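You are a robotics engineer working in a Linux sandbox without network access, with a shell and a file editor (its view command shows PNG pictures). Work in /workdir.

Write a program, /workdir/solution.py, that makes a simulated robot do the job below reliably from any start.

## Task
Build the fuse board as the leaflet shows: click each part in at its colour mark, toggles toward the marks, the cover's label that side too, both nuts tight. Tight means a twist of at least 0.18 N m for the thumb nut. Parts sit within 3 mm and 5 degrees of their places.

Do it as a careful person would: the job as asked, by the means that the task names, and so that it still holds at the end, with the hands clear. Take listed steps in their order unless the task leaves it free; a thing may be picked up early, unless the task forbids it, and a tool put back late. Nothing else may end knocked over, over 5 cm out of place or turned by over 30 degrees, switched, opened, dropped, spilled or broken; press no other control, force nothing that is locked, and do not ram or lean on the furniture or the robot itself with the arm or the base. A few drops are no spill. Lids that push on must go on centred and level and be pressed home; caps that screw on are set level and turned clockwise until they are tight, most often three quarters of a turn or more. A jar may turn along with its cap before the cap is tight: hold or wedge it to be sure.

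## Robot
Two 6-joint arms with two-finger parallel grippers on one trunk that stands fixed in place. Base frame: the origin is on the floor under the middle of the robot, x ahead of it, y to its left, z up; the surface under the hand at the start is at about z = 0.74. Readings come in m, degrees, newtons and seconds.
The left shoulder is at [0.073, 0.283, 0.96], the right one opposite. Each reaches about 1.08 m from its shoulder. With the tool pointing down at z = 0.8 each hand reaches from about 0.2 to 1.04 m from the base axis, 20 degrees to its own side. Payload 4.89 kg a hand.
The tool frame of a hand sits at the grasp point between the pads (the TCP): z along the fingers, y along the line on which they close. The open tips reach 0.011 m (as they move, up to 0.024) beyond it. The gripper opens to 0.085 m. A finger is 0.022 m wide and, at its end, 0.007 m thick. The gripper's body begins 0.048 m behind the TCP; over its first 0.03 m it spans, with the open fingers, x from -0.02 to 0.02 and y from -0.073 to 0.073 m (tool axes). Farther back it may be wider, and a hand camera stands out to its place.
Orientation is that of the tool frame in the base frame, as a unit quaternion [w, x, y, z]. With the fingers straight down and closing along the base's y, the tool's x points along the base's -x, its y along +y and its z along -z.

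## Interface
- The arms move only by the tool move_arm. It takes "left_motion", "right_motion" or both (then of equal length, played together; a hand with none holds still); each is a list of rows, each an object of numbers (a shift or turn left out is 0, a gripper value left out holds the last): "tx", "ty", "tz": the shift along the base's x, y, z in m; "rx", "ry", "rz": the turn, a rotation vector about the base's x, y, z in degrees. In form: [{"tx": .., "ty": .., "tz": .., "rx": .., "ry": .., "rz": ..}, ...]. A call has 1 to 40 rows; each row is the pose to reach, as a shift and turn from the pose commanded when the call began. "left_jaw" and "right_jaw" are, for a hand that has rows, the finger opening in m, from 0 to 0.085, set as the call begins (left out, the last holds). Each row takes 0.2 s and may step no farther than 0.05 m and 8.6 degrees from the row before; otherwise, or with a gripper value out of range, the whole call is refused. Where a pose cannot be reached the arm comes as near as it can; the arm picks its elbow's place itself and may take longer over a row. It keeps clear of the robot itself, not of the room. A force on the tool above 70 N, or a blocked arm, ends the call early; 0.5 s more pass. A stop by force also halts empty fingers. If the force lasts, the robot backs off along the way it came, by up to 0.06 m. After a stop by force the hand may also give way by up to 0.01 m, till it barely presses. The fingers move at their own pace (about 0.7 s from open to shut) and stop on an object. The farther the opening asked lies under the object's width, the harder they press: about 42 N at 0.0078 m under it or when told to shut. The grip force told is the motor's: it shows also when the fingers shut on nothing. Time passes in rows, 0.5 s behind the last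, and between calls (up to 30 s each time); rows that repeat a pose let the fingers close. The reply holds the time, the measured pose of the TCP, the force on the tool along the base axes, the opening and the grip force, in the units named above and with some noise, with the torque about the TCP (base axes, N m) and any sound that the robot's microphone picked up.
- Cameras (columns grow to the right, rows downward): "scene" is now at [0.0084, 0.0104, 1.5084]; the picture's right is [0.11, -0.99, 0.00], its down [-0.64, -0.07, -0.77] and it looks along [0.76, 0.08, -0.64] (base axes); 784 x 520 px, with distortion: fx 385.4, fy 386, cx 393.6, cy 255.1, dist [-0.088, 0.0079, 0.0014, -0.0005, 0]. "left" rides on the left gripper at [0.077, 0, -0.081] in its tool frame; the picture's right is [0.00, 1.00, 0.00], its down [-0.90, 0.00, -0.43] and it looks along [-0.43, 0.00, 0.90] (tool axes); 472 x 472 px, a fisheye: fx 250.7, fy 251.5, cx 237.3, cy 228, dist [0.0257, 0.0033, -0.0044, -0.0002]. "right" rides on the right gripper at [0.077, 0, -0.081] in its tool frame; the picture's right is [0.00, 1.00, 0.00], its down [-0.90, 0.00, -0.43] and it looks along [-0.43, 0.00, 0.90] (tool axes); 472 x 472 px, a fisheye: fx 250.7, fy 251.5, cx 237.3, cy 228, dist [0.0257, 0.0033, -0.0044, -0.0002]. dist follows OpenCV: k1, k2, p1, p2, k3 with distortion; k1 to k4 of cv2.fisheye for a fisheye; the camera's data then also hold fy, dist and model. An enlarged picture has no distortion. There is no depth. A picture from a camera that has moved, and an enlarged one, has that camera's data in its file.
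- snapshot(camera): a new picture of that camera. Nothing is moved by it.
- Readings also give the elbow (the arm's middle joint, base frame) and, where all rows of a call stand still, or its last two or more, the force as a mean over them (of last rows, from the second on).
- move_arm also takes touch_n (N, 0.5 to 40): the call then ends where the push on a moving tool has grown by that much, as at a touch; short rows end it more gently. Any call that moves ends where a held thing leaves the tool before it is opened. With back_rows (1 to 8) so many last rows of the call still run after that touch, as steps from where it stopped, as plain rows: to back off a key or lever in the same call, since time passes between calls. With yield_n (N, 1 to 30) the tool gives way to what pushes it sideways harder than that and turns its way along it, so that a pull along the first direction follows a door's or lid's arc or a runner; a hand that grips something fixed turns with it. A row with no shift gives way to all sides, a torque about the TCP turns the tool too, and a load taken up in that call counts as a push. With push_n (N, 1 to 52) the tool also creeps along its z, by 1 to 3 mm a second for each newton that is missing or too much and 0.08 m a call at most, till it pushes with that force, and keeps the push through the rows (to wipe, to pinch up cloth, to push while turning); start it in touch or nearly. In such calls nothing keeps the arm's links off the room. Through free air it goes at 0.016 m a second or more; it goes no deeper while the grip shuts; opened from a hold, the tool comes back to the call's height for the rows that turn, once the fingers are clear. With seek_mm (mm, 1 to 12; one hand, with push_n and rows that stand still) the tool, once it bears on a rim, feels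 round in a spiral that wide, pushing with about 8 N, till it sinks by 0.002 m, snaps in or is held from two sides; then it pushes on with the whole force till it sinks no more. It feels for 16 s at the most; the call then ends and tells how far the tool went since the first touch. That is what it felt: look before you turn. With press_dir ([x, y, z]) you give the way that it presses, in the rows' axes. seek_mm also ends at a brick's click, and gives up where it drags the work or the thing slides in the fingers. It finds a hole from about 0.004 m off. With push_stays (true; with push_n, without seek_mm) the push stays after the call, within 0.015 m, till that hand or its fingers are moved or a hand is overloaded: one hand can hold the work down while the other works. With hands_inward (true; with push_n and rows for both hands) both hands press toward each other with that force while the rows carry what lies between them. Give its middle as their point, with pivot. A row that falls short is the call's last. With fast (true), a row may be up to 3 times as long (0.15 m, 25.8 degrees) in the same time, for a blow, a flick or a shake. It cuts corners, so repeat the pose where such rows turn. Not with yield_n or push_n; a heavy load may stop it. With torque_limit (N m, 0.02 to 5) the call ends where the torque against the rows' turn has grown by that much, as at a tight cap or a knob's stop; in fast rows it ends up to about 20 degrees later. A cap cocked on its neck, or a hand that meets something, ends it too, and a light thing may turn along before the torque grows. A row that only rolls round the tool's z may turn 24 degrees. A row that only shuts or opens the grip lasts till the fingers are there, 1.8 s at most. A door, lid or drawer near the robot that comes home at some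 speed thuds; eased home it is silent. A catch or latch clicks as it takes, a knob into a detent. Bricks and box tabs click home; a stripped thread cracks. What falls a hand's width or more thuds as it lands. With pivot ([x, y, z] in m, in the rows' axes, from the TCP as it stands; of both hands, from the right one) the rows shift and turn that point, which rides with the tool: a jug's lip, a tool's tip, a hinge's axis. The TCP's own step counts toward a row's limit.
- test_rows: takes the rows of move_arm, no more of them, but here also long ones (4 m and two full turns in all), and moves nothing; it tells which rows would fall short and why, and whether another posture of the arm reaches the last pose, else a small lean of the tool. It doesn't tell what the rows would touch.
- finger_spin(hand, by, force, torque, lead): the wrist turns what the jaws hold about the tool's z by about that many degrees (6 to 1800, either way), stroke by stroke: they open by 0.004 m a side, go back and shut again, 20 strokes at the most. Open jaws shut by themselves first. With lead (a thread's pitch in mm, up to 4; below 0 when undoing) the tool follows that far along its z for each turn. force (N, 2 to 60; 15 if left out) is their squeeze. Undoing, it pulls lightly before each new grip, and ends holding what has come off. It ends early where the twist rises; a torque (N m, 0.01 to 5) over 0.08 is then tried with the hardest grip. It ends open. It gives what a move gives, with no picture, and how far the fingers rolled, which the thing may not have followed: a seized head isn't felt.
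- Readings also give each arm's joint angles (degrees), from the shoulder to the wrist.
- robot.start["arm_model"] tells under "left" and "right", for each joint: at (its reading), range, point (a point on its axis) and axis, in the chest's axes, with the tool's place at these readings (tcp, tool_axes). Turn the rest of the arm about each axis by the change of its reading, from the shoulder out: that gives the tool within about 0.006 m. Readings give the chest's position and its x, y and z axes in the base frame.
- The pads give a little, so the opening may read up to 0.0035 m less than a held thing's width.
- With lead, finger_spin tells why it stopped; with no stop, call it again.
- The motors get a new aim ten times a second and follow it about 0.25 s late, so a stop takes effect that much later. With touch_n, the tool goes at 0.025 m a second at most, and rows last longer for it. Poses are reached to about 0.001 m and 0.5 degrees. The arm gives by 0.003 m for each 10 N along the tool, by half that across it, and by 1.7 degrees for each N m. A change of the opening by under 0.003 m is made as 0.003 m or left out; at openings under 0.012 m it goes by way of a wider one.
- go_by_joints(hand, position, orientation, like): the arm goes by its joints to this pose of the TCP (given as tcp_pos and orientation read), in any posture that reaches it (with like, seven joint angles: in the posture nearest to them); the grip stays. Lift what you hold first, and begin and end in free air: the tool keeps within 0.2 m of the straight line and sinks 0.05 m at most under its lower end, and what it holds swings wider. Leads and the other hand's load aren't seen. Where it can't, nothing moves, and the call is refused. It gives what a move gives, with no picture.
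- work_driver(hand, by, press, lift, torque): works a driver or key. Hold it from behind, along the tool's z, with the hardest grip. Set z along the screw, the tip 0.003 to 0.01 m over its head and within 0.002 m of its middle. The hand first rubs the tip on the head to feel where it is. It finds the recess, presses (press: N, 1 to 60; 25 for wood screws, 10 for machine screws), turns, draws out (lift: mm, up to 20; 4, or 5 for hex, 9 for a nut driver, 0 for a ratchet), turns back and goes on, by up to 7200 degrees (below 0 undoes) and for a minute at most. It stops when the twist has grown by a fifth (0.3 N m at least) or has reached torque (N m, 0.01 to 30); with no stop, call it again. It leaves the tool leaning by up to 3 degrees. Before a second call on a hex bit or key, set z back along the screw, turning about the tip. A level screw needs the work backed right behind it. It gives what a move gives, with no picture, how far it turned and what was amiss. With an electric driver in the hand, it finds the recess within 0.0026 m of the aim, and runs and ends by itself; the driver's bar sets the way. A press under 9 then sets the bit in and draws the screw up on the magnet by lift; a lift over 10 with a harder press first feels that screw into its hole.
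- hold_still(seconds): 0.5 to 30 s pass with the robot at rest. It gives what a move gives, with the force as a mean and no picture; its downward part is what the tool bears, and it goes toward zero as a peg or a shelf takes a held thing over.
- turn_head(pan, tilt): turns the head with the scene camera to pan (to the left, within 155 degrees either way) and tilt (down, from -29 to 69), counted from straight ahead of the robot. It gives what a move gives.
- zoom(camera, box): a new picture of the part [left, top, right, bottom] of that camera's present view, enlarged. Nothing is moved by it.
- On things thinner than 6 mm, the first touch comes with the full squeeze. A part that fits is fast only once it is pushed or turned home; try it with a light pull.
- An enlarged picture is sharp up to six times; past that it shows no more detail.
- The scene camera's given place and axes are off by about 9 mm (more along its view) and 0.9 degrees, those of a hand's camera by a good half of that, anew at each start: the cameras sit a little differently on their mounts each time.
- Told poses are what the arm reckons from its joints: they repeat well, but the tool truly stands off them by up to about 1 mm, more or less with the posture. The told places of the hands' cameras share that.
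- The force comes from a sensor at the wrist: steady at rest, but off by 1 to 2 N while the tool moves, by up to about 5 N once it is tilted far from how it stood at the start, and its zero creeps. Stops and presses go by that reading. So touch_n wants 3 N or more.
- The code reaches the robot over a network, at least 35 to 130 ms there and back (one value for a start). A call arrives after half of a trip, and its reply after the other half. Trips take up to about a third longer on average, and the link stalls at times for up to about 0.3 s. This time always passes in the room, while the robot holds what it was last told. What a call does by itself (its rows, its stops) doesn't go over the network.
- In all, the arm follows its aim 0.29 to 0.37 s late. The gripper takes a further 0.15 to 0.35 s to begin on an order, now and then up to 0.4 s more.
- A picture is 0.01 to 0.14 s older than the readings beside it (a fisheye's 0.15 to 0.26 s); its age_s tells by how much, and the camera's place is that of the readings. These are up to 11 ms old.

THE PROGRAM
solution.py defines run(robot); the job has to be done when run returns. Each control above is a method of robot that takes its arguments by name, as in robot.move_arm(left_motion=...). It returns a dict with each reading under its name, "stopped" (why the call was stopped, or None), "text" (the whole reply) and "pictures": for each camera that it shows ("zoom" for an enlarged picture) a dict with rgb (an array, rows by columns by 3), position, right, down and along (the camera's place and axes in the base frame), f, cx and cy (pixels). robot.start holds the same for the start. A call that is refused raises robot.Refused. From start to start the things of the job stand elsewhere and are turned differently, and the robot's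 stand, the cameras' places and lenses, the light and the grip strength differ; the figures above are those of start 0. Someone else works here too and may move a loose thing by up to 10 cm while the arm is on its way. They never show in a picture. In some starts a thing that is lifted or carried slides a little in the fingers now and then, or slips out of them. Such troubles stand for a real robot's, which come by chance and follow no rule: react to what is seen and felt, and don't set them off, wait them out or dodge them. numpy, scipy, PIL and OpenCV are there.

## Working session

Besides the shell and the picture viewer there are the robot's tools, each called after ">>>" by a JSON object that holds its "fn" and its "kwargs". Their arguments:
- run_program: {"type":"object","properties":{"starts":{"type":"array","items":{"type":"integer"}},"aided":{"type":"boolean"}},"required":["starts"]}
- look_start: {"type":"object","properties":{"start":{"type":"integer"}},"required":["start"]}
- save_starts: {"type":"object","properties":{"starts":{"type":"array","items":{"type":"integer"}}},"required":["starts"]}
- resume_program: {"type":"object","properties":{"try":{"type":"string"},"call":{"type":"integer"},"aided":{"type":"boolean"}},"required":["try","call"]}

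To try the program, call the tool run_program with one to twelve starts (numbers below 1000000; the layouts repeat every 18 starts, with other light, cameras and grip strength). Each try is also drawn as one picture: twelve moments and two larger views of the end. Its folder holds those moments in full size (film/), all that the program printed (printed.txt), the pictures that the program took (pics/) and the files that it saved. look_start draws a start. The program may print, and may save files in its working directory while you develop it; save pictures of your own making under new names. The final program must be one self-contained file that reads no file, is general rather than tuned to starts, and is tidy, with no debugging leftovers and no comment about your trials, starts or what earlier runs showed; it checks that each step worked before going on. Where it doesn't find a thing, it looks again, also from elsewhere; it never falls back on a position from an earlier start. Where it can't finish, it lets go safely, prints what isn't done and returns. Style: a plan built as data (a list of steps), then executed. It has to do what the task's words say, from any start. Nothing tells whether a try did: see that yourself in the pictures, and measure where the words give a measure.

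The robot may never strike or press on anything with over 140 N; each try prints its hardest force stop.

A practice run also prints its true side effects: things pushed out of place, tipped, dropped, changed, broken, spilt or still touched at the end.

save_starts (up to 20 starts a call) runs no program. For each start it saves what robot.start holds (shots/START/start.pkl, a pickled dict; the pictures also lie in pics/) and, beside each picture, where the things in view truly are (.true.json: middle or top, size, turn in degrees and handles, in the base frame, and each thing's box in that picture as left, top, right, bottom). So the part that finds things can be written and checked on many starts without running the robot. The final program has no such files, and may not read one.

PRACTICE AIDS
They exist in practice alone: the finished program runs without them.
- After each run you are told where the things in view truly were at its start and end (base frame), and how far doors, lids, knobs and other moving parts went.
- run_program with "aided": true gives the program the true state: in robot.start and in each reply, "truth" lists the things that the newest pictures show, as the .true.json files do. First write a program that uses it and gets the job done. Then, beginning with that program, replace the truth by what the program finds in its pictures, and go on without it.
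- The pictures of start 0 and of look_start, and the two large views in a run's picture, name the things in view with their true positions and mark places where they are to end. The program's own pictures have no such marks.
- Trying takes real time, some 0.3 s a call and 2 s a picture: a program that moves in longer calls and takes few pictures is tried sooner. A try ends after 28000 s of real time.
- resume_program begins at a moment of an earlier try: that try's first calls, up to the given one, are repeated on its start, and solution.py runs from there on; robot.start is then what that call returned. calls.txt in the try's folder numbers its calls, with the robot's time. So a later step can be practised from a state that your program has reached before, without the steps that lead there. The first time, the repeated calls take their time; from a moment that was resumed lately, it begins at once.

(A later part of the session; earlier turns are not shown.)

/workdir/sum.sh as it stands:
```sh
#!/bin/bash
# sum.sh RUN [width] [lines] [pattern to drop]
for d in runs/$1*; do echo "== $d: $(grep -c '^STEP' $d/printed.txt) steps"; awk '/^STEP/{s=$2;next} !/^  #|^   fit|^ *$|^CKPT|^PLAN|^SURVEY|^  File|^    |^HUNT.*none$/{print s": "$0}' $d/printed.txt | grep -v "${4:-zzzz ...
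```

>>> {"fn": "run_program", "kwargs": {"starts": [59,62,63,66,68,71], "aided": true}}

```text
start 59: the program ran to its end; ended at 1758 s after 907 calls; force stops 0; side effects: none; picture: runs/022_start59/film.png
truly, at the start (base frame, m): fuse board cover middle [0.842, 0.263, 0.769], turned -94.0 degrees; main switch middle [0.923, -0.083, 0.758], turned -173.0 degrees; trip switch middle [0.938, -0.521, 0.758], turned -9.0 degrees; yellow breaker middle [0.727, -0.501, 0.749], turned -103.0 degrees; black breaker middle [0.647, -0.251, 0.749], turned -178.0 degrees; black breaker middle [0.927, -0.188, 0.749], turned -44.0 degrees; yellow breaker middle [0.717, -0.365, 0.749], turned -62.0 degrees; green breaker middle [0.855, -0.379, 0.749], turned 126.0 degrees; green breaker middle [0.609, -0.394, 0.749], turned -123.0 degrees; end stop middle [0.827, -0.281, 0.745], turned 53.0 degrees; thumb nut middle [0.687, 0.236, 0.748], turned -112.0 degrees; end stop middle [0.942, -0.287, 0.745], turned -70.0 degrees; thumb nut middle [0.638, 0.061, 0.748], turned 56.0 degrees; neutral bar middle [0.614, -0.146, 0.747], turned 162.0 degrees; neutral bar middle [0.531, 0.071, 0.747], turned -139.0 degrees; earth bar middle [0.601, -0.035, 0.747], turned 57.0 degrees
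truly, at the end (base frame, m): fuse board cover middle [0.767, -0.05, 0.784], turned -90.0 degrees; main switch middle [0.768, 0.022, 0.784], turned -90.0 degrees; trip switch middle [0.768, -0.014, 0.784], turned -90.0 degrees; yellow breaker middle [0.768, -0.041, 0.784], turned -90.0 degrees; black breaker middle [0.768, -0.059, 0.784], turned -90.0 degrees; black breaker middle [0.768, -0.077, 0.784], turned -90.0 degrees; yellow breaker middle [0.768, -0.095, 0.784], turned -90.0 degrees; green breaker middle [0.768, -0.113, 0.784], turned -90.0 degrees; green breaker middle [0.768, -0.131, 0.784], turned -90.0 degrees; end stop middle [0.768, 0.045, 0.765], turned -90.0 degrees; thumb nut middle [0.768, -0.177, 0.806], turned 98.0 degrees; end stop middle [0.768, -0.146, 0.765], turned -90.0 degrees; thumb nut middle [0.768, 0.077, 0.806], turned -68.0 degrees; neutral bar middle [0.831, 0.025, 0.759], turned 90.0 degrees; neutral bar middle [0.831, -0.05, 0.758], turned 90.0 degrees; earth bar middle [0.831, -0.126, 0.758], turned -90.0 degrees

start 62: the program ran to its end; ended at 1680 s after 883 calls; force stops 0; side effects: none; picture: runs/022_start62/film.png
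truly, at the start (base frame, m): fuse board cover middle [0.792, 0.369, 0.769], turned -82.0 degrees; main switch middle [0.908, -0.027, 0.758], turned -22.0 degrees; trip switch middle [0.933, -0.342, 0.758], turned -167.0 degrees; yellow breaker middle [0.855, -0.304, 0.749], turned 1.0 degrees; black breaker middle [0.778, -0.36, 0.749], turned -155.0 degrees; black breaker middle [0.767, -0.224, 0.749], turned -4.0 degrees; yellow breaker middle [0.596, -0.255, 0.749], turned -94.0 degrees; green breaker middle [0.912, -0.205, 0.749], turned -49.0 degrees; green breaker middle [0.769, -0.478, 0.749], turned 99.0 degrees; end stop middle [0.65, -0.462, 0.745], turned -164.0 degrees; thumb nut middle [0.623, 0.303, 0.748], turned -115.0 degrees; end stop middle [0.578, -0.159, 0.745], turned -77.0 degrees; thumb nut middle [0.651, 0.175, 0.748], turned 152.0 degrees; neutral bar middle [0.585, 0.151, 0.747], turned 137.0 degrees; neutral bar middle [0.579, 0.007, 0.747], turned -9.0 degrees; earth bar middle [0.629, -0.095, 0.747], turned -81.0 degrees
truly, at the end (base frame, m): fuse board cover middle [0.768, 0.0, 0.784], turned -90.0 degrees; main switch middle [0.768, 0.072, 0.784], turned -90.0 degrees; trip switch middle [0.768, 0.036, 0.784], turned -90.0 degrees; yellow breaker middle [0.769, -0.045, 0.784], turned -90.0 degrees; black breaker middle [0.769, -0.009, 0.784], turned -90.0 degrees; black breaker middle [0.769, -0.027, 0.784], turned -90.0 degrees; yellow breaker middle [0.769, 0.009, 0.784], turned -90.0 degrees; green breaker middle [0.769, -0.081, 0.784], turned -90.0 degrees; green breaker middle [0.769, -0.063, 0.784], turned -90.0 degrees; end stop middle [0.768, 0.095, 0.765], turned -90.0 degrees; thumb nut middle [0.769, -0.127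, 0.806], turned -112.0 degrees; end stop middle [0.769, -0.095, 0.765], turned 90.0 degrees; thumb nut middle [0.768, 0.127, 0.806], turned -67.0 degrees; neutral bar middle [0.831, 0.076, 0.758], turned 90.0 degrees; neutral bar middle [0.831, 0.0, 0.758], turned 90.0 degrees; earth bar middle [0.832, -0.076, 0.758], turned -90.0 degrees

start 63: the program ran to its end; ended at 2633 s after 1556 calls; force stops 0; side effects: none; picture: runs/022_start63/film.png
truly, at the start (base frame, m): fuse board cover middle [0.886, 0.286, 0.769], turned -7.0 degrees; main switch middle [0.924, -0.01, 0.758], turned -28.0 degrees; trip switch middle [0.754, -0.641, 0.758], turned 94.0 degrees; yellow breaker middle [0.912, -0.413, 0.749], turned -175.0 degrees; black breaker middle [0.797, -0.422, 0.749], turned -45.0 degrees; black breaker middle [0.611, -0.255, 0.749], turned -133.0 degrees; yellow breaker middle [0.934, -0.523, 0.749], turned -106.0 degrees; green breaker middle [0.663, -0.396, 0.749], turned -151.0 degrees; green breaker middle [0.566, -0.386, 0.749], turned -63.0 degrees; end stop middle [0.725, -0.302, 0.745], turned 81.0 degrees; thumb nut middle [0.642, 0.258, 0.748], turned -117.0 degrees; end stop middle [0.94, -0.315, 0.745], turned -18.0 degrees; thumb nut middle [0.834, 0.084, 0.748], turned -88.0 degrees; neutral bar middle [0.775, 0.139, 0.747], turned 26.0 degrees; neutral bar middle [0.592, -0.011, 0.747], turned -112.0 degrees; earth bar middle [0.586, -0.102, 0.747], turned 103.0 degrees
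truly, at the end (base frame, m): fuse board cover middle [0.771, -0.1, 0.784], turned -90.0 degrees; main switch middle [0.771, -0.028, 0.784], turned -90.0 degrees; trip switch middle [0.771, -0.064, 0.784], turned -90.0 degrees; yellow breaker middle [0.77, -0.145, 0.784], turned -90.0 degrees; black breaker middle [0.771, -0.109, 0.784], turned -90.0 degrees; black breaker middle [0.77, -0.127, 0.784], turned -90.0 degrees; yellow breaker middle [0.771, -0.091, 0.784], turned -90.0 degrees; green breaker middle [0.771, -0.163, 0.784], turned -90.0 degrees; green breaker middle [0.771, -0.181, 0.784], turned -90.0 degrees; end stop middle [0.771, -0.005, 0.765], turned -90.0 degrees; thumb nut middle [0.771, 0.027, 0.806], turned 133.0 degrees; end stop middle [0.771, -0.195, 0.765], turned 90.0 degrees; thumb nut middle [0.771, -0.227, 0.806], turned -172.0 degrees; neutral bar middle [0.834, -0.024, 0.758], turned -90.0 degrees; neutral bar middle [0.834, -0.1, 0.758], turned 90.0 degrees; earth bar middle [0.834, -0.176, 0.758], turned 90.0 degrees

start 66: the program ran to its end; ended at 3313 s after 1924 calls; force stops 0; side effects: none; picture: runs/022_start66/film.png
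truly, at the start (base frame, m): fuse board cover middle [0.777, 0.282, 0.769], turned -93.0 degrees; main switch middle [0.922, -0.406, 0.758], turned 100.0 degrees; trip switch middle [0.839, -0.475, 0.758], turned 28.0 degrees; yellow breaker middle [0.796, -0.336, 0.749], turned -51.0 degrees; black breaker middle [0.698, -0.379, 0.749], turned 177.0 degrees; black breaker middle [0.656, -0.017, 0.749], turned 118.0 degrees; yellow breaker middle [0.729, -0.556, 0.749], turned -89.0 degrees; green breaker middle [1.006, -0.498, 0.749], turned -106.0 degrees; green breaker middle [0.637, -0.423, 0.749], turned -134.0 degrees; end stop middle [0.918, -0.267, 0.745], turned -162.0 degrees; thumb nut middle [0.655, 0.07, 0.748], turned -149.0 degrees; end stop middle [0.686, -0.21, 0.745], turned -26.0 degrees; thumb nut middle [0.627, 0.132, 0.748], turned 146.0 degrees; neutral bar middle [0.632, 0.295, 0.747], turned -31.0 degrees; neutral bar middle [0.994, -0.328, 0.747], turned 16.0 degrees; earth bar middle [0.949, 0.059, 0.747], turned -75.0 degrees
truly, at the end (base frame, m): fuse board cover middle [0.817, -0.048, 0.784], turned -90.0 degrees; main switch middle [0.817, 0.023, 0.784], turned -90.0 degrees; trip switch middle [0.818, -0.013, 0.784], turned -90.0 degrees; yellow breaker middle [0.978, -0.059, 0.778], turned -84.0 degrees; black breaker middle [0.817, -0.057, 0.784], turned -90.0 degrees; black breaker middle [0.817, -0.075, 0.784], turned -90.0 degrees; yellow breaker middle [0.818, -0.039, 0.784], turned -90.0 degrees; green breaker middle [0.818, -0.129, 0.784], turned -90.0 degrees; green breaker middle [0.818, -0.111, 0.784], turned -90.0 degrees; end stop middle [0.818, 0.047, 0.765], turned 90.0 degrees; thumb nut middle [0.818,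 -0.175, 0.806], turned 78.0 degrees; end stop middle [0.818, -0.143, 0.765], turned -90.0 degrees; thumb nut middle [0.817, 0.079, 0.806], turned 11.0 degrees; neutral bar middle [0.881, 0.028, 0.758], turned 90.0 degrees; earth bar middle [0.881, -0.124, 0.758], turned -90.0 degrees

start 68: the program ran to its end; ended at 3750 s after 2397 calls; force stops 1, the hardest at 70 N; side effects: fb breaker4 on the floor; picture: runs/022_start68/film.png
truly, at the start (base frame, m): fuse board cover middle [0.745, 0.466, 0.769], turned 25.0 degrees; main switch middle [0.738, -0.186, 0.758], turned 2.0 degrees; trip switch middle [0.732, -0.422, 0.758], turned 92.0 degrees; yellow breaker middle [0.852, -0.068, 0.749], turned -14.0 degrees; black breaker middle [0.625, -0.173, 0.749], turned 111.0 degrees; black breaker middle [0.845, -0.284, 0.749], turned 38.0 degrees; yellow breaker middle [0.682, -0.328, 0.749], turned -88.0 degrees; green breaker middle [0.939, -0.389, 0.749], turned 96.0 degrees; green breaker middle [0.563, -0.361, 0.749], turned 103.0 degrees; end stop middle [0.828, -0.173, 0.745], turned 173.0 degrees; thumb nut middle [0.653, 0.277, 0.748], turned -178.0 degrees; end stop middle [0.62, -0.254, 0.745], turned 94.0 degrees; thumb nut middle [0.524, 0.156, 0.748], turned 16.0 degrees; neutral bar middle [0.529, -0.041, 0.747], turned -64.0 degrees; neutral bar middle [0.589, -0.052, 0.747], turned 93.0 degrees; earth bar middle [0.526, 0.335, 0.747], turned 87.0 degrees
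truly, at the end (base frame, m): fuse board cover middle [0.722, 0.051, 0.784], turned -90.0 degrees; main switch middle [0.722, 0.123, 0.784], turned -90.0 degrees; trip switch middle [0.722, 0.087, 0.784], turned -90.0 degrees; yellow breaker middle [0.722, 0.006, 0.784], turned -90.0 degrees; black breaker middle [0.722, 0.042, 0.784], turned -90.0 degrees; black breaker middle [0.722, 0.024, 0.784], turned -90.0 degrees; yellow breaker middle [0.722, 0.06, 0.784], turned -90.0 degrees; green breaker middle [0.272, 0.193, 0.009], turned -68.0 degrees; green breaker middle [0.722, -0.012, 0.784], turned -90.0 degrees; end stop middle [0.721, -0.044, 0.765], turned 90.0 degrees; thumb nut middle [0.721, -0.076, 0.806], turned -164.0 degrees; end stop middle [0.722, 0.146, 0.765], turned -90.0 degrees; thumb nut middle [0.722, 0.178, 0.806], turned -85.0 degrees; neutral bar middle [0.784, 0.051, 0.758], turned -90.0 degrees; neutral bar middle [0.785, 0.127, 0.758], turned 90.0 degrees; earth bar middle [0.784, -0.025, 0.758], turned -90.0 degrees

start 71: the program ran to its end; ended at 1942 s after 1110 calls; force stops 1, the hardest at 70 N; side effects: none; picture: runs/022_start71/film.png
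truly, at the start (base frame, m): fuse board cover middle [0.819, 0.276, 0.769], turned -88.0 degrees; main switch middle [0.601, -0.268, 0.758], turned 113.0 degrees; trip switch middle [0.649, -0.432, 0.758], turned 26.0 degrees; yellow breaker middle [0.889, -0.208, 0.749], turned 179.0 degrees; black breaker middle [0.613, -0.353, 0.749], turned 99.0 degrees; black breaker middle [0.643, -0.535, 0.749], turned 116.0 degrees; yellow breaker middle [0.803, -0.283, 0.749], turned -33.0 degrees; green breaker middle [0.741, -0.363, 0.749], turned -111.0 degrees; green breaker middle [0.927, -0.362, 0.749], turned -63.0 degrees; end stop middle [0.753, -0.561, 0.745], turned 39.0 degrees; thumb nut middle [0.671, 0.131, 0.748], turned -95.0 degrees; end stop middle [0.899, -0.456, 0.745], turned -170.0 degrees; thumb nut middle [0.592, 0.021, 0.748], turned 137.0 degrees; neutral bar middle [0.587, 0.31, 0.747], turned -38.0 degrees; neutral bar middle [0.592, -0.056, 0.747], turned -114.0 degrees; earth bar middle [0.562, -0.172, 0.747], turned -70.0 degrees
truly, at the end (base frame, m): fuse board cover middle [0.722, -0.049, 0.784], turned -90.0 degrees; main switch middle [0.721, 0.024, 0.784], turned -90.0 degrees; trip switch middle [0.721, -0.012, 0.784], turned -90.0 degrees; yellow breaker middle [0.722, -0.094, 0.784], turned -90.0 degrees; black breaker middle [0.722, -0.076, 0.784], turned -90.0 degrees; black breaker middle [0.722, -0.058, 0.784], turned -90.0 degrees; yellow breaker middle [0.722, -0.04, 0.784], turned -90.0 degrees; green breaker middle [0.722, -0.112, 0.784], turned -90.0 degrees; green breaker middle [0.722, -0.13, 0.784], turned -90.0 degrees; end stop middle [0.721, 0.046, 0.765], turned 90.0 degrees; thumb nut middle [0.721, 0.078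, 0.806], turned 40.0 degrees; end stop middle [0.721, -0.144, 0.765], turned 90.0 degrees; thumb nut middle [0.721, -0.176, 0.806], turned 11.0 degrees; neutral bar middle [0.784, -0.049, 0.758], turned -90.0 degrees; neutral bar middle [0.784, 0.027, 0.758], turned -90.0 degrees; earth bar middle [0.784, -0.125, 0.758], turned -90.0 degrees
```

```bash
cd /workdir && cp sol_022.py solution.py && ./sum.sh 022 110 30 "HUNT.*none" | cut -c1-520
```

```text
== runs/022_start59: 16 steps
: sv 79-115
0: no free way for the right hand | sv 146-182
2: the earth bar is not where it was | HUNT #302 earth bar g0.89 [-1 0 0][ 0 -1 0][ 0. -1. 0.02] | sv 251-302
5: DROP [-0.008 0.017] | HUNT #513 yellow breaker g0.79 [0 0 0][0 0 1][ 0. -0.05 1. ] | sv 452-513 askew [yellow breaker]
15: ALLDONE
== runs/022_start62: 16 steps
: sv 79-115
0: it does not click | sv 183-219
9: DROP [ 0.072 -0.056] | HUNT #644 green breaker g0.79 [-1 0 0][0 0 1][0. 0.16 0.99] | sv 584-644 askew [green breaker]
15: ALLDONE
== runs/022_start63: 16 steps
: sv 79-115
0: DROP [-0.074 0.063] | HUNT #194 neutral bar g0.74 [0 0 0][0 0 1][-0.02 -0. 1. ] | sv 143-194 askew [neutral bar]
1: DROP [ 0.014 -0.024] | HUNT #308 neutral bar g0.79 [1 0 0][ 0 -1 0][-0.01 -1. -0.03] | sv 257-308 askew [neutral bar]
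7: SLIP | sv 564-600
8: DROP [0.076 0.107] | sv 666-702 | SLIP | sv 740-776
10: SLIP | sv 865-901
11: DROP [-0.052 -0.106] | sv 992-1028
12: TOUCH | sv 1092-1128
13: DROP [-0.051 -0.02 ] | HUNT #1261 cover g0.82 [1 0 0][0 0 1][0.08 0.21 0.97] | HUNT #1327 thumb nut g0.61 [ 12 -147 7][1 0 0][ 0.96 -0. 0.28] | sv 1177-1327 askew [cover, thumb nut] | SLIP | sv 1364-1400
15: DROP [0.167 0.099] | sv 1494-1508 | ALLDONE
== runs/022_start66: 16 steps
: sv 79-115
2: DROP [0.01 0.036] | HUNT #277 earth bar g0.66 [-1 0 1][0 0 1][-0. -0. 1.] | sv 226-277 askew [earth bar]
3: SLIP | HUNT #392 main switch g0.83 [ 1 1 -1][0 0 1][0. 0.04 1. ] | sv 339-392 askew [main switch] | it does not come free | HUNT #461 main switch g0.83 [ 1 1 -1][0 0 1][0. 0.04 1. ] | sv 408-461 askew [main switch] | it does not come free | HUNT #530 main switch g0.81 [ 1 1 -1][0 0 1][-0. 0.03 1. ] | sv 478-530 askew [main switch] | it does not come free | HUNT #598 main switch g0.84 [1 1 0][0 0 1][-0. 0.03 1. ] | sv 546-598 askew [main switch]
5: SLIP | HUNT #705 yellow breaker g0.84 [0 0 0][0 0 1][-0. 0. 1.] | sv 654-705
8: DROP [0.017 0.042] | HUNT #910 yellow breaker g0.86 [0 0 0][ 0 1 -1][ 0. 0.5 -0.87] | sv 834-910 askew [yellow breaker] | none in sight that can be gripped | HUNT #994 yellow breaker g0.86 [0 0 0][ 0 1 -1][ 0.01 0.5 -0.87] | sv 917-994 askew [yellow breaker] | none in sight that can be gripped | HUNT #1077 yellow breaker g0.85 [0 0 0][ 0 1 -1][ 0. 0.5 -0.86] | sv 1001-1077 askew [yellow breaker] | none in sight that can be gripped | HUNT #1160 yellow breaker g0.85 [0 0 0][ 0 1 -1][ 0.01 0.5 -0.87] | sv 1084-1160
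9: the fingers did not close on it | HUNT #1250 yellow breaker g0.86 [0 0 0][ 0 1 -1][ 0. 0.5 -0.87] | sv 1174-1250 askew [yellow breaker]
11: DROP [-0.071 -0.007] | HUNT #1447 end stop g0.91 [ 1 1 -1][0 0 1][-0. 0.09 1. ] | HUNT #1463 yellow breaker g0.83 [0 0 0][ 0 1 -1][ 0. 0.5 -0.87] | sv 1367-1463 askew [end stop, yellow breaker] | it is not in the fingers as it was | HUNT #1597 yellow breaker g0.84 [0 0 0][ 0 1 -1][ 0. 0.5 -0.87] | sv 1520-1597 askew [yellow breaker]
12: SLIP | HUNT #1726 yellow breaker g0.86 [0 0 0][ 0 1 -1][ 0. 0.5 -0.87] | sv 1649-1726 askew [yellow breaker]
13: no free way for the left hand | HUNT #1840 yellow breaker g0.85 [0 0 0][ 0 1 -1][ 0. 0.5 -0.87] | sv 1780-1840 askew [yellow breaker]
15: ALLDONE
== runs/022_start68: 16 steps
: HUNT #164 cover g0.76 [-1 -1 0][0 0 1][ 0. -0. 1.] | sv 79-164
1: DROP [-0.007 -0.01 ] | HUNT #315 cover g0.77 [-1 -1 0][0 0 1][ 0. -0. 1.] | HUNT #324 neutral bar g0.74 [-1 -1 0][0 0 1][-0. -0. 1.] | sv 230-324 askew [neutral bar]
5: DROP [-0.025 0.055] | HUNT #590 cover g0.76 [-1 -1 0][0 0 1][ 0. -0. 1.] | sv 505-590
9: DROP [-0.021 0.035] | HUNT #882 cover g0.79 [-1 -1 0][0 0 1][-0. -0. 1.] | sv 797-882
10: DROP [ 0.05 -0.069] | HUNT #1048 cover g0.78 [-1 -1 0][0 0 1][-0. -0. 1.] | sv 963-1196 missing [green breaker] | none in sight that can be gripped | HUNT #1288 cover g0.77 [-1 -1 0][0 0 1][-0. -0. 1.] | sv 1203-1436 missing [green breaker] | none in sight that can be gripped | HUNT #1528 cover g0.76 [-1 -1 0][0 0 1][-0. -0. 1.] | sv 1443-1676 missing [green breaker] | none in sight that can be gripped | HUNT #1768 cover g0.74 [-1 -1 -1][0 0 1][ 0. -0. 1.] | sv 1683-1916 missing [green breaker] | none in sight 
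13: DROP [-0.007 -0.005] | HUNT #2077 cover g0.82 [-1 -1 -1][0 0 1][-0. 0.2 0.98] | sv 2013-2077 askew [cover]
14: DROP [-0.177 -0.049] | sv 2147-2183 | the fingers do not get down to it | HUNT #2337 thumb nut g0.80 [-1 0 -1][0 0 1][0.03 0. 1. ] | sv 2197-2337 askew [thumb nut]
15: ALLDONE
== runs/022_start71: 16 steps
: sv 79-115
2: DROP [0.045 0.121] | sv 220-256
11: DROP [-0.084 -0.003] | HUNT #682 end stop g0.94 [ 1 -2 -2][0 0 1][-0.02 0.19 0.98] | sv 621-682 askew [end stop]
14: DROP [-0.124 0.002] | HUNT #857 thumb nut g0.80 [ 1 -1 -2][0 0 1][ 0.01 -0. 1. ] | sv 805-857 askew [thumb nut] | it does not come free | HUNT #925 thumb nut g0.82 [ 1 -2 -2][0 0 1][0.01 0. 1. ] | sv 873-925 askew [thumb nut] | the thumb nut is not where it was | HUNT #987 thumb nut g0.80 [ 1 -2 -2][0 0 1][0.01 0. 1. ] | sv 935-987 askew [thumb nut] | the thumb nut is not where it was | HUNT #1050 thumb nut g0.81 [ 1 -2 -2][0 0 1][ 0.02 -0. 1. ] | sv 997-1050 askew [thumb nut]
15: ALLDONE
```

```bash
cd /workdir && ls && wc -l solution.py src/* && diff solution.py sol_022.py && echo same
```

```text
__pycache__
build.py
core.py
dbg.py
dev.py
ed.py
fits.py
m1.pkl
m1.py
m2.py
m3.py
m4.py
m5.py
m6.py
m7.py
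meas.py
mosaic.py
pics
pk.py
runs
sec.sh
seq.py
sheet.py
shots
slips.py
sol_018.py
sol_022.py
sol_batch.py
solution.py
src
src_013
src_015
src_016
src_018
src_022
start0
sum.sh
t1.py
t10.py
t11.py
t12.py
t13.py
t14.py
t15.py
t16.py
t17.py
t18.py
t19.py
t2.py
t20.py
t21.py
t3.py
t4.py
t5.py
t6.py
t7.py
t8.py
t9.py
v
xlib.py
  2123 solution.py
   180 src/10_geom.py
   107 src/20_shape.py
   120 src/25_parts.py
   328 src/30_vision.py
    87 src/40_arm.py
   150 src/45_rig.py
   217 src/50_survey.py
   125 src/55_askew.py
   182 src/60_grips.py
   285 src/70_bench.py
   342 src/80_job.py
  4246 total
same
```

```bash
cd /workdir && sed -n 1,520p solution.py
```

```text
"""Builds the fuse board.

The three cameras are calibrated on the board, and the parts are found by fitting their shapes to the
pictures. Then the steps of PLAN are carried out: a part is picked up, stood upright on the table and
gripped anew if need be, measured in the fingers, fastened at its seat and inspected there.
"""
import copy
import functools
import itertools
from collections import namedtuple

import cv2
import numpy as np
from scipy.ndimage import gaussian_filter
from scipy.optimize import least_squares
from scipy.spatial.transform import Rotation

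MM = 0.001
X, Y, Z = np.eye(3)
HANDS = ("right", "left")


class Setback(Exception):
    """A move did not work out; the step is begun again from a fresh look."""


class GiveUp(Exception):
    """The job cannot be carried on."""


# ---------------------------------------------------------------- poses (4 x 4 matrices, metres)

def pose(position=(0, 0, 0), axes=None):
    T = np.eye(4)
    T[:3, 3] = position
    if axes is not None:
        T[:3, :3] = axes
    return T


def shift(x=0.0, y=0.0, z=0.0):
    return pose((x, y, z))


def turn(axis, degrees):
    return pose(axes=cv2.Rodrigues(np.radians(degrees) * np.asarray(axis, float))[0])


def twist(v):
    """The pose for a shift v[:3] and a rotation vector v[3:]."""
    return pose(v[:3], cv2.Rodrigues(np.array(v[3:], float))[0])


def inv(T):
    return pose(-T[:3, 3] @ T[:3, :3], T[:3, :3].T)


def apply(T, points):
    return np.asarray(points) @ T[:3, :3].T + T[:3, 3]


def rotvec(T):
    return Rotation.from_matrix(T[:3, :3]).as_rotvec()


def apart(A, B):
    """Distance (m) and angle (degrees) between two poses."""
    return np.linalg.norm(A[:3, 3] - B[:3, 3]), np.degrees(np.linalg.norm(rotvec(inv(A) @ B)))


def between(A, B, share):
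    """The pose that share of the straight way from A to B."""
    axes = twist(np.r_[0, 0, 0, share * rotvec(B @ inv(A))])[:3, :3] @ A[:3, :3]
    return pose(A[:3, 3] + share * (B[:3, 3] - A[:3, 3]), axes)


def raised(T, height):
    return shift(z=height) @ T


def heading(v):
    return np.degrees(np.arctan2(v[1], v[0]))


def unit(v):
    return v / np.maximum(np.linalg.norm(v, axis=-1, keepdims=True), 1e-12)


def dots(a, b):
    return np.einsum("...i,...i->...", a, b)


# ---------------------------------------------------------------- sets of boxes

class Boxes:
    """Boxes by their centres (n, 3), axes (n, 3, 3) and half sizes (n, 3)."""

    def __init__(self, centre, axes, half):
        self.centre, self.axes, self.half = centre, axes, half

    @staticmethod
    def from_mm(spans):
        """From rows of x0, x1, y0, y1, z0, z1 in millimetres."""
        s = np.array([row[:6] for row in spans], float).reshape(-1, 3, 2) * MM
        return Boxes(s.mean(2), np.tile(np.eye(3), (len(s), 1, 1)), abs(s[..., 1] - s[..., 0]) / 2)

    @staticmethod
    def join(sets):
        sets = [Boxes.from_mm([])] + list(sets)
        return Boxes(*(np.concatenate([getattr(s, k) for s in sets]) for k in ("centre", "axes", "half")))

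    def __len__(self):
        return len(self.centre)

    def __getitem__(self, which):
        return Boxes(self.centre[which], self.axes[which], self.half[which])

    def at(self, T):
        return Boxes(apply(T, self.centre), T[:3, :3] @ self.axes, self.half)

    def grown(self, by):
        return Boxes(self.centre, self.axes, self.half + by)

    def corners(self):
        signs = np.array(list(itertools.product((-1, 1), repeat=3)))
        return (self.centre[:, None] + (signs * self.half[:, None]) @ self.axes.transpose(0, 2, 1)).reshape(-1, 3)

    def lowest(self):
        return (self.centre[:, 2] - dots(abs(self.axes[:, 2]), self.half)).min()

    def distances(self, points):
        """(boxes, points): how far each point lies outside each box."""
        local = (points[None] - self.centre[:, None]) @ self.axes
        return np.linalg.norm(np.maximum(abs(local) - self.half[:, None], 0), axis=2)

    def entries(self, eye, rays):
        """(boxes, rays): at which multiple of each ray from the eye it enters each box, or inf."""
        start = np.einsum("nij,ni->nj", self.axes, eye - self.centre)[:, :, None]
        rate = 1 / (self.axes.transpose(0, 2, 1) @ rays.T + 1e-15)
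        middle, reach = -start * rate, self.half[:, :, None] * abs(rate)
        near, far = (middle - reach).max(1), (middle + reach).min(1)
        return np.where((near < far) & (near > 0), near, np.inf)

    def nearest(self, eye, rays):
        """At which multiple each ray from the eye first meets a box, or inf."""
        nearest = np.full(len(rays), np.inf)
        if len(rays):
            ahead, toward = unit(rays.mean(0)), self.centre - eye
            spread = np.arccos(np.clip((unit(rays) @ ahead).min(), -1, 1))
            size = np.linalg.norm(self.half, axis=1) / np.linalg.norm(toward, axis=1)
            near = (size >= 1) | (np.arccos(np.clip(unit(toward) @ ahead, -1, 1)) < spread + np.arcsin(np.minimum(size, 1)))
            for k in range(0, len(rays), 4000):
                nearest[k:k + 4000] = self[near].entries(eye, rays[k:k + 4000]).min(0, initial=np.inf)
        return nearest

    def gaps(self, other, offsets=np.zeros((1, 3)), sweep=np.zeros(3), most=0.01):
        """For each offset of this set, swept along a vector: how far it stays from the other set.

        This is a lower bound (by separating axes), and at most `most`.
        """
        centre, offsets = self.centre + offsets.mean(0) + sweep / 2, offsets - offsets.mean(0)
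        slack = most + np.linalg.norm(offsets, axis=1).max()
        j, i = np.nonzero(other.distances(centre) < np.linalg.norm(self.half, axis=1) + np.linalg.norm(sweep) / 2 + slack)
        a, b = self.axes[i].transpose(0, 2, 1), other.axes[j].transpose(0, 2, 1)
        ways = np.concatenate([a, b, np.cross(a[:, :, None], b[:, None]).reshape(-1, 9, 3)], 1)
        ways = unit(np.concatenate([ways, np.cross(ways[:, :6], unit(sweep))], 1) + 1e-9 * Z)
        reach = (dots(abs(ways @ self.axes[i]), self.half[i, None]) + abs(ways @ sweep) / 2
                 + dots(abs(ways @ other.axes[j]), other.half[j, None]))
        along = dots(ways, (centre[i] - other.centre[j])[:, None])
        near = (abs(along) - reach).max(1) < slack
        gaps = abs(along[near, :, None] + ways[near] @ offsets.T) - reach[near, :, None]
        return gaps.max(1).min(0, initial=most)

    def clears(self, other, sweep=np.zeros(3)):
        return self.gaps(other, sweep=sweep, most=MM)[0] > 0

    def hull(self):
        """One box, along the frame's axes, round them all."""
        low, high = self.corners().min(0), self.corners().max(0)
        return Boxes((low + high)[None] / 2, np.eye(3)[None], (high - low)[None] / 2)


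# ---------------------------------------------------------------- shapes

COLOURS = TABLE, WHITE, BLACK, RED, ORANGE, YELLOW, GREEN, BLUE, GREY, HIDDEN, BRASS = range(11)

# How well a colour that is seen (column) bears out the colour that is expected (row).
LIKENESS = np.full((len(COLOURS), len(COLOURS)), -0.6, np.float32)
LIKENESS[:, TABLE] = -1
LIKENESS[:, BLACK] = -0.1
LIKENESS[np.diag_indices(len(COLOURS))] = 1
LIKENESS[BLUE, BLACK] = 0.3
LIKENESS[GREY, [WHITE, BLACK]] = 0.7
LIKENESS[[WHITE, BLACK], GREY] = 0.7
LIKENESS[[RED, ORANGE, ORANGE, YELLOW], [ORANGE, RED, YELLOW, ORANGE]] = 0.1
LIKENESS[BRASS, [YELLOW, ORANGE, WHITE, GREY, BLACK]] = 1, 1, 0.5, 0.4, 0.3
LIKENESS[:, HIDDEN] = 0

# Points along the edges of a shape. `faces` holds the normals of the two faces that meet there and
# `depths` how far these faces reach. At a `flat` edge the colour changes on the first face, and the
# second normal points away from `colour`.
Edges = namedtuple("Edges", "point way faces depths flat colour rounding")


class Shape:
    """A thing made of coloured boxes, with rectangles and circles on its level faces (all in mm).

    boxes: x0, x1, y0, y1, z0, z1, colour; prints: x0, x1, y0, y1, z, colour;
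    circles: x, y, z, radius, facing (+1 up, -1 down), height of the round side (0 for a print), colour.
    Of the boxes, only the first `sharp` have edges that are worth looking for.
    """

    def __init__(self, boxes, prints=(), circles=(), sharp=None, rounding=0.6, spacing=2.5):
        self.solid = Boxes.from_mm(boxes)
        films = [(*p[:4], p[4], p[4] + 0.05, p[5]) for p in prints]
        self.painted = Boxes.from_mm(list(boxes) + films)
        self.colours = np.array([b[6] for b in list(boxes) + films])
        self.spacing = spacing * MM
        self.hull = self.solid.hull()
        self.middle = self.hull.centre[0]
        self.radius = np.linalg.norm(self.solid.corners() - self.middle, axis=1).max()
        rows = [row for k in range(len(boxes))[:sharp] for row in self._box_edges(k)]
        rows += [row for p in prints for row in self._print_edges(*p)]
        rows += [row for c in circles for row in self._circle_edges(*c)]
        self.edges = Edges(*(np.array(column) for column in zip(*rows)), np.full(len(rows), rounding * MM))

    def holding(self, other, T):
        """This shape with another fixed to it at T."""
        both, e, axes = copy.copy(self), other.edges, T[:3, :3].T
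        moved = e._replace(point=apply(T, e.point), way=e.way @ axes, faces=e.faces @ axes)
        both.edges = Edges(*map(np.concatenate, zip(self.edges, moved)))
        both.solid, both.painted = Boxes.join([self.solid, other.solid.at(T)]), Boxes.join([self.painted, other.painted.at(T)])
        both.colours, both.hull = np.r_[self.colours, other.colours], both.solid.hull()
        return both

    def _along(self, half):
        count = int(np.clip(round(2 * half / self.spacing), 2, 24))
        return (2 * (np.arange(count) + 0.5) / count - 1) * (half - min(0.8 * MM, 0.3 * half))

    def _colour_at(self, point):
        inside = np.nonzero(self.solid.distances(point[None])[:, 0] == 0)[0]
        return self.colours[inside[0]] if len(inside) else None

    def _box_edges(self, k):
        centre, half, colour = self.solid.centre[k], self.solid.half[k], self.colours[k]
        for a, b, c in ((0, 1, 2), (1, 2, 0), (2, 0, 1)):
            for sign_b, sign_c in itertools.product((-1, 1), repeat=2):
                way, n, m = np.eye(3)[a], sign_b * np.eye(3)[b], sign_c * np.eye(3)[c]
                for t in self._along(half[a]):
                    point = centre + t * way + half[b] * n + half[c] * m
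                    over_n, over_m = (self._colour_at(point + 0.3 * MM * d) for d in (n - m, m - n))
                    if over_n is None and over_m is None:
                        yield point, way, (n, m), (2 * half[c], 2 * half[b]), False, colour
                    elif over_n is None and over_m != colour:
                        yield point, way, (n, m), (2 * half[c], 0), True, colour
                    elif over_m is None and over_n != colour:
                        yield point, way, (m, n), (2 * half[b], 0), True, colour

    def _print_edges(self, x0, x1, y0, y1, z, colour):
        centre, half = np.array([x0 + x1, y0 + y1, 2 * z]) * MM / 2, np.array([x1 - x0, y1 - y0]) * MM / 2
        for (a, b), sign in itertools.product(((0, 1), (1, 0)), (-1, 1)):
            way, out = np.eye(3)[a], sign * np.eye(3)[b]
            for t in self._along(half[a]):
                yield centre + t * way + half[b] * out, way, (Z, out), (2 * half[b], 0), True, colour

    @staticmethod
    def _circle_edges(x, y, z, radius, facing, side, colour):
        for angle in np.linspace(0, 2 * np.pi, 24, endpoint=False):
            out = np.array([np.cos(angle), np.sin(angle), 0])
            yield ((np.array([x, y, z]) + radius * out) * MM, np.cross(Z, out), (facing * Z, out),
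                   (radius * MM, side * MM), side == 0, colour)

    def skin(self, count, rng):
        """Points strewn over the surface, their normals and colours, and the area that each stands for."""
        half = self.painted.half
        areas = 8 * half.prod(1)[:, None] / half
        box, axis = np.divmod(rng.choice(areas.size, 8 * count, p=areas.ravel() / areas.sum()), 3)
        normals = np.eye(3)[axis] * rng.choice((-1, 1), (len(box), 1))
        points = self.painted.centre[box] + half[box] * np.where(normals, normals, rng.uniform(-1, 1, normals.shape))
        bare = np.nonzero(self.painted.distances(points + 0.02 * MM * normals).min(0) > 0)[0]
        k = bare[:count]
        return points[k], normals[k], self.colours[box[k]], areas.sum() * len(bare) / len(box) / len(k)

    def colours_seen(self, T, eye, rays):
        """The colour that each ray from the eye meets on the thing at T (or -1), and at which multiple."""
        entries = self.painted.at(T).entries(eye, rays)
        return np.where(np.isfinite(entries.min(0)), self.colours[entries.argmin(0)], -1), entries.min(0)


# ---------------------------------------------------------------- the board and its parts
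# Board frame: origin on the table under the rail's middle, x along the rail, the marks toward -y, z up.
# A part's frame has its origin under its middle, and the board's axes once it is in place.

FLOOR, RAIL_TOP, NOTCH, POCKET_Y = 4, 14, 5, 63
STUD_X, POST_TOP, STUD_TOP, COVER_SEAT, COVER_TOP = 127, 55, 70, 14.3, 43
POCKET_MARKS = [(-76, BLUE), (0, BLUE), (76, GREEN)]
RAIL_MARKS = [(-72, 34, RED), (-36, 34, BLUE), (-9, 16, YELLOW), (9, 16, BLACK), (27, 16, BLACK),
              (45, 16, YELLOW), (63, 16, GREEN), (81, 16, GREEN)]
STOP_MARKS = (-95.2, 95.2)


def cylinder(x, radius, z0, z1, colour):
    return [(x - a * radius, x + a * radius, -b * radius, b * radius, z0, z1, colour)
            for a, b in ((0.96, 0.36), (0.36, 0.96), (0.73, 0.73))]


def board_shape():
    rim = [(-145, 145, y, y + 3, FLOOR, 13.7, WHITE) for y in (-85, 82)]
    rim += [(x, x + 3, -82, 82, FLOOR, 13.7, WHITE) for x in (-145, 142)]
    plate = [(-145, 145, -85, 85, 0, FLOOR, WHITE)]
    rail = [(-108, 108, -17.4, 17.4, FLOOR, RAIL_TOP, GREY)]
    holder = [(-110, 110, POCKET_Y + y, POCKET_Y + y + 4.4, FLOOR, 10.5, GREY) for y in (-12, 7.6)]
    holder += [(x0, x1, POCKET_Y - 7.6, POCKET_Y + 7.6, FLOOR, 10.5, GREY)
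               for x0, x1 in ((-110, -104.6), (-47.4, -28.6), (28.6, 47.4), (104.6, 110))]
    posts = [box for x in (-STUD_X, STUD_X)
             for box in cylinder(x, 7.3, FLOOR, POST_TOP, WHITE) + [(x - 3, x + 3, -3, 3, POST_TOP, STUD_TOP, WHITE)]]
    marks = [(x - w / 2, x + w / 2, -58, -44, FLOOR, colour) for x, w, colour in RAIL_MARKS]
    marks += [(x - 4, x + 4, -42, -28, FLOOR, ORANGE) for x in STOP_MARKS]
    marks += [(x - 20, x + 20, POCKET_Y - 5, POCKET_Y + 5, FLOOR, colour) for x, colour in POCKET_MARKS]
    slots = [(x - 6, x + 6, -2.6, 2.6, RAIL_TOP, GREY) for x in range(-90, 91, 20)]
    return Shape(rim + plate + rail + holder + posts, marks + slots, sharp=4, rounding=0.3, spacing=4)


def rail_part(width, length, height, colour):
    w, n = width / 2, length / 2
    return [(-w, w, -n, n, NOTCH, height, colour),
            (-w, w, -n, -17.9, 0, NOTCH, colour), (-w, w, 17.9, n, 0, NOTCH, colour)]


def breaker_shape(width, colour):
    w = width / 2
    nose = (-w, w, -22.45, 22.45, 43.6, 62, colour)
    toggle = (3 - w, w - 3, -14.8, -7.2, 62, 69.7, GREY if colour == BLACK else BLACK)
    return Shape(rail_part(width, 80, 43.6, WHITE) + [nose, toggle], [(1 - w, w - 1, 4, 20, 62, WHITE)])


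def bar_shape(colour):
    return Shape([(-28, 28, -7, 7, 0, 20, colour), (-25, 25, -4.5, 4.5, 20, 26.8, BRASS)], spacing=2)


def cover_shape():
    plate = [(-145, 145, y0, y1, 0, COVER_TOP, WHITE) for y0, y1 in ((-85, -23), (23, 85))]
    plate += [(x0, x1, -23, 23, 0, COVER_TOP, WHITE) for x0, x1 in ((-145, -90.5), (90.5, 145))]
    ribs = [(-88, 88, y, y + 6.5, COVER_TOP, 58, GREY) for y in (-36.75, 30.25)]
    holes = [(x, 0, COVER_TOP, 4, 1, 0, BLACK) for x in (-STUD_X, STUD_X)]
    return Shape(plate + ribs, [(-92, 92, -66, -48, COVER_TOP, YELLOW)], holes, rounding=0.4, spacing=5)


def nut_shape():
    rims = [(0, 0, 16, 12.7, 1, 11, BLACK), (0, 0, 5, 12.7, -1, 11, BLACK), (0, 0, 0, 6.8, -1, 5, BLACK)]
    ring = [(0, 0, 16, 5, 1, 0, BRASS), (0, 0, 16, 3.3, 1, 0, BLACK)]
    body = cylinder(0, 13, 5, 16, BLACK) + cylinder(0, 7, 0, 5, BLACK) + cylinder(0, 5, 16, 16.05, BRASS)
    return Shape(body, circles=rims + ring, sharp=0, rounding=0.3)


BOARD = board_shape()


class Kind:
    """A kind of part: its shape, its telling colour, the ways it can lie (by what points up) and its grip zones.

    A zone is an axis and a box (mm) whose two faces across that axis can be gripped.
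    `alike` are turns that leave the part the same; `nearly` means that half a turn is easily mistaken for none.
    """

    def __init__(self, name, shape, colour, ups, zones, alike=(0,), nearly=False):
        self.name, self.shape, self.colour, self.zones = name, shape, colour, zones
        self.alike = [turn(Z, angle) for angle in alike]
        self.readings = [turn(Z, angle) for angle in ((0, 180) if nearly else (0,))]
        self.rests = [self._rest(np.array(up)) for up in ups]

    def _rest(self, up):
        T = turn(X, 90 - 90 * up[2]) if up[2] else turn(np.cross(up, Z), 90)
        return shift(*-apply(T, self.shape.middle)[:2], -self.shape.solid.at(T).lowest()) @ T


def breaker_kind(name, width, colour):
    w = width / 2
    zones = [(Y, (-w, w, -22.45, 22.45, 43.6, 62)), (X, (-w, w, -25, 25, NOTCH, 43.6)),
             (Z, (-w, w, -6, 17.9, NOTCH, 62)), (Y, (-w, w, -40, 40, 0, 43.6)),
             (Z, (-w, w, 22.45, 40, 0, 43.6)), (Z, (-w, w, -40, -22.45, 0, 43.6))]
    return Kind(name, breaker_shape(width, colour), colour, [Z, X, -X, Y, -Y], zones, nearly=True)


def bar_kind(name, colour):
    zones = [(X, (-28, 28, -7, 7, 0, 20)), (Y, (-20, 20, -7, 7, 0, 20)), (Z, (-20, 20, -4.5, 4.5, 0, 26.8))]
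    return Kind(name, bar_shape(colour), colour, [Z, Y, X, -Z], zones, (0, 180))


def end_stop_kind():
    zones = [(Y, (-4.7, 4.7, -25, 25, 0, 30.9)), (X, (-4.7, 4.7, -20, 20, NOTCH, 30.9)),
             (Z, (-4.7, 4.7, -17.9, 17.9, NOTCH, 30.9))]
    return Kind("end stop", Shape(rail_part(9.4, 50, 30.9, ORANGE), spacing=2), ORANGE, [Z, X, Y, -Z], zones, (0, 180))


MAIN_SWITCH = breaker_kind("main switch", 35.4, RED)
TRIP_SWITCH = breaker_kind("trip switch", 35.4, BLUE)
YELLOW_BREAKER = breaker_kind("yellow breaker", 17.4, YELLOW)
BLACK_BREAKER = breaker_kind("black breaker", 17.4, BLACK)
GREEN_BREAKER = breaker_kind("green breaker", 17.4, GREEN)
NEUTRAL_BAR = bar_kind("neutral bar", BLUE)
EARTH_BAR = bar_kind("earth bar", GREEN)
END_STOP = end_stop_kind()
COVER = Kind("cover", cover_shape(), YELLOW, [Z], [(Y, (-14, 14, -36.75, 36.75, COVER_TOP, 58))])
NUT = Kind("thumb nut", nut_shape(), BLACK, [Z, X, -Z], [(Y, (-4, 4, -12.5, 12.5, 3.5, 16))], range(0, 360, 30))
KINDS = [COVER, MAIN_SWITCH, TRIP_SWITCH, YELLOW_BREAKER, GREEN_BREAKER, BLACK_BREAKER, NEUTRAL_BAR, EARTH_BAR,
         END_STOP, NUT]


# ---------------------------------------------------------------- pictures

NO_PICTURE = (255, 0, 255)          # fills what no picture shows


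def colour_labels(rgb):
    """One of COLOURS for each pixel of a picture that is scaled so that lit white is 1."""
    hue, saturation, value = cv2.split(cv2.cvtColor(np.ascontiguousarray(rgb, np.float32), cv2.COLOR_RGB2HSV))
    labels = np.where(value > 0.58, WHITE, GREY).astype(np.uint8)
    cool = (hue > 190) & (hue < 250)
    labels[cool & (saturation > 0.13)] = TABLE
    labels[(value < 0.1) | ((value < 0.24) & (labels != TABLE))] = BLACK
    strong = (saturation > 0.36) & (saturation * value > np.maximum(0.05, 0.18 - 0.18 * saturation))
    for low, high, colour in ((0, 11, RED), (335, 360, RED), (11, 34, ORANGE), (34, 70, YELLOW), (80, 175, GREEN)):
        labels[strong & (hue >= low) & (hue <= high)] = colour
    labels[cool & (saturation > 0.44) & (saturation * value > 0.25 - 0.2 * saturation)] = BLUE
    labels[strong & (abs(hue - 300) < 20)] = HIDDEN
    return labels


class Camera:
    """What is learnt of a camera: how it truly sits on its mount, and how it renders white."""

    def __init__(self, name):
        self.name, self.mount, self.white = name, np.eye(4), None


class View:
    """An enlarged (pinhole) picture. `blinds` are boxes known to hide what lies behind them."""

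    def __init__(self, picture, camera, blinds=None):
        self.rgb = cv2.GaussianBlur(np.asarray(picture["rgb"], np.float32), (0, 0), 0.8)
        self.told, self.camera = told_camera_pose(picture), camera
        self.f, self.centre = picture["f"], np.array([picture["cx"], picture["cy"]]) - 0.4
        self.size = np.array(self.rgb.shape[1::-1])
        self.blinds = Boxes.join([]) if blinds is None else blinds

    def behind(self, boxes):
        """The same view with more blinds."""
        view = copy.copy(self)
        view.blinds = Boxes.join([self.blinds, boxes])
        return view

    @property
    def T(self):
        return self.told @ self.camera.mount

    @property
    def eye(self):
        return self.T[:3, 3]

    def project(self, points):
        local = apply(inv(self.T), points)
        return self.centre + self.f * local[..., :2] / np.maximum(local[..., 2:], 1e-4)

    def shows(self, points, border=1.0):
        """Which points (n, 3) lie in the picture and before the blinds."""
        pixels = self.project(points)
        shown = ((pixels >= border) & (pixels <= self.size - 1 - border)).all(1)
        shown[shown] = self.blinds.nearest(self.eye, points[shown] - self.eye) > 1
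        return shown

    def sample(self, pixels):
        """Colours at a grid (n, m, 2) of pixels, scaled so that lit white is 1."""
        pixels = pixels.astype(np.float32)
        rgb = cv2.remap(self.rgb, pixels[..., 0], pixels[..., 1], cv2.INTER_LINEAR, borderValue=NO_PICTURE)
        return rgb / self.camera.white

    def labels(self, points):
        """The colours seen at a grid (n, m, 3) of points."""
        return colour_labels(self.sample(self.project(points)))


def stitch(tiles):
    """One picture from enlarged pictures that a camera took without moving."""
    f = np.median([tile["f"] for tile in tiles])
    low = np.min([-np.array([t["cx"], t["cy"]]) / t["f"] for t in tiles], 0)
    high = np.max([(np.shape(t["rgb"])[1::-1] - np.array([t["cx"], t["cy"]])) / t["f"] for t in tiles], 0)
    size, centre = np.int32((high - low) * f), -low * f
    rgb = np.full((size[1], size[0], 3), NO_PICTURE, np.uint8)
    for tile in sorted(tiles, key=lambda t: t["f"]):
        scale = f / tile["f"]
        offset = centre - 0.4 - scale * (np.array([tile["cx"], tile["cy"]]) - 0.4)
        cv2.warpAffine(np.ascontiguousarray(tile["rgb"], np.uint8), np.c_[scale * np.eye(2), offset], rgb.shape[1::-1],
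                       rgb, cv2.INTER_LINEAR, cv2.BORDER_TRANSPARENT)
    return dict(tiles[0], rgb=rgb, f=f, cx=centre[0], cy=centre[1])


def raw_pixels(lens, points):
    """Where points (in a camera's frame) lie in its plain, distorted picture."""
    angle = np.arctan2(np.linalg.norm(points[:, :2], axis=1), points[:, 2])
    k = lens["dist"]
    if len(k) == 4:
        radius = angle * np.polyval([k[3], k[2], k[1], k[0], 1], angle ** 2)
    else:
        radius = np.tan(angle) * np.polyval([k[4], k[1], k[0], 1], np.tan(angle) ** 2)
    return unit(points[:, :2]) * radius[:, None] * lens["f"] + (lens["cx"], lens["cy"])


def told_camera_pose(picture):
    u, _, vt = np.linalg.svd(np.array([picture[k] for k in ("right", "down", "along")], float).T)
    return pose(picture["position"], u @ vt)


# ---------------------------------------------------------------- fitting a shape to the edges in pictures

# Edge points (in the thing's frame), the pixels where they were found, the picture's normals there,
# their weights (per pixel of miss, in metres) and how many points were looked for.
Matches = namedtuple("Matches", "view point pixel normal weight index sought")
```

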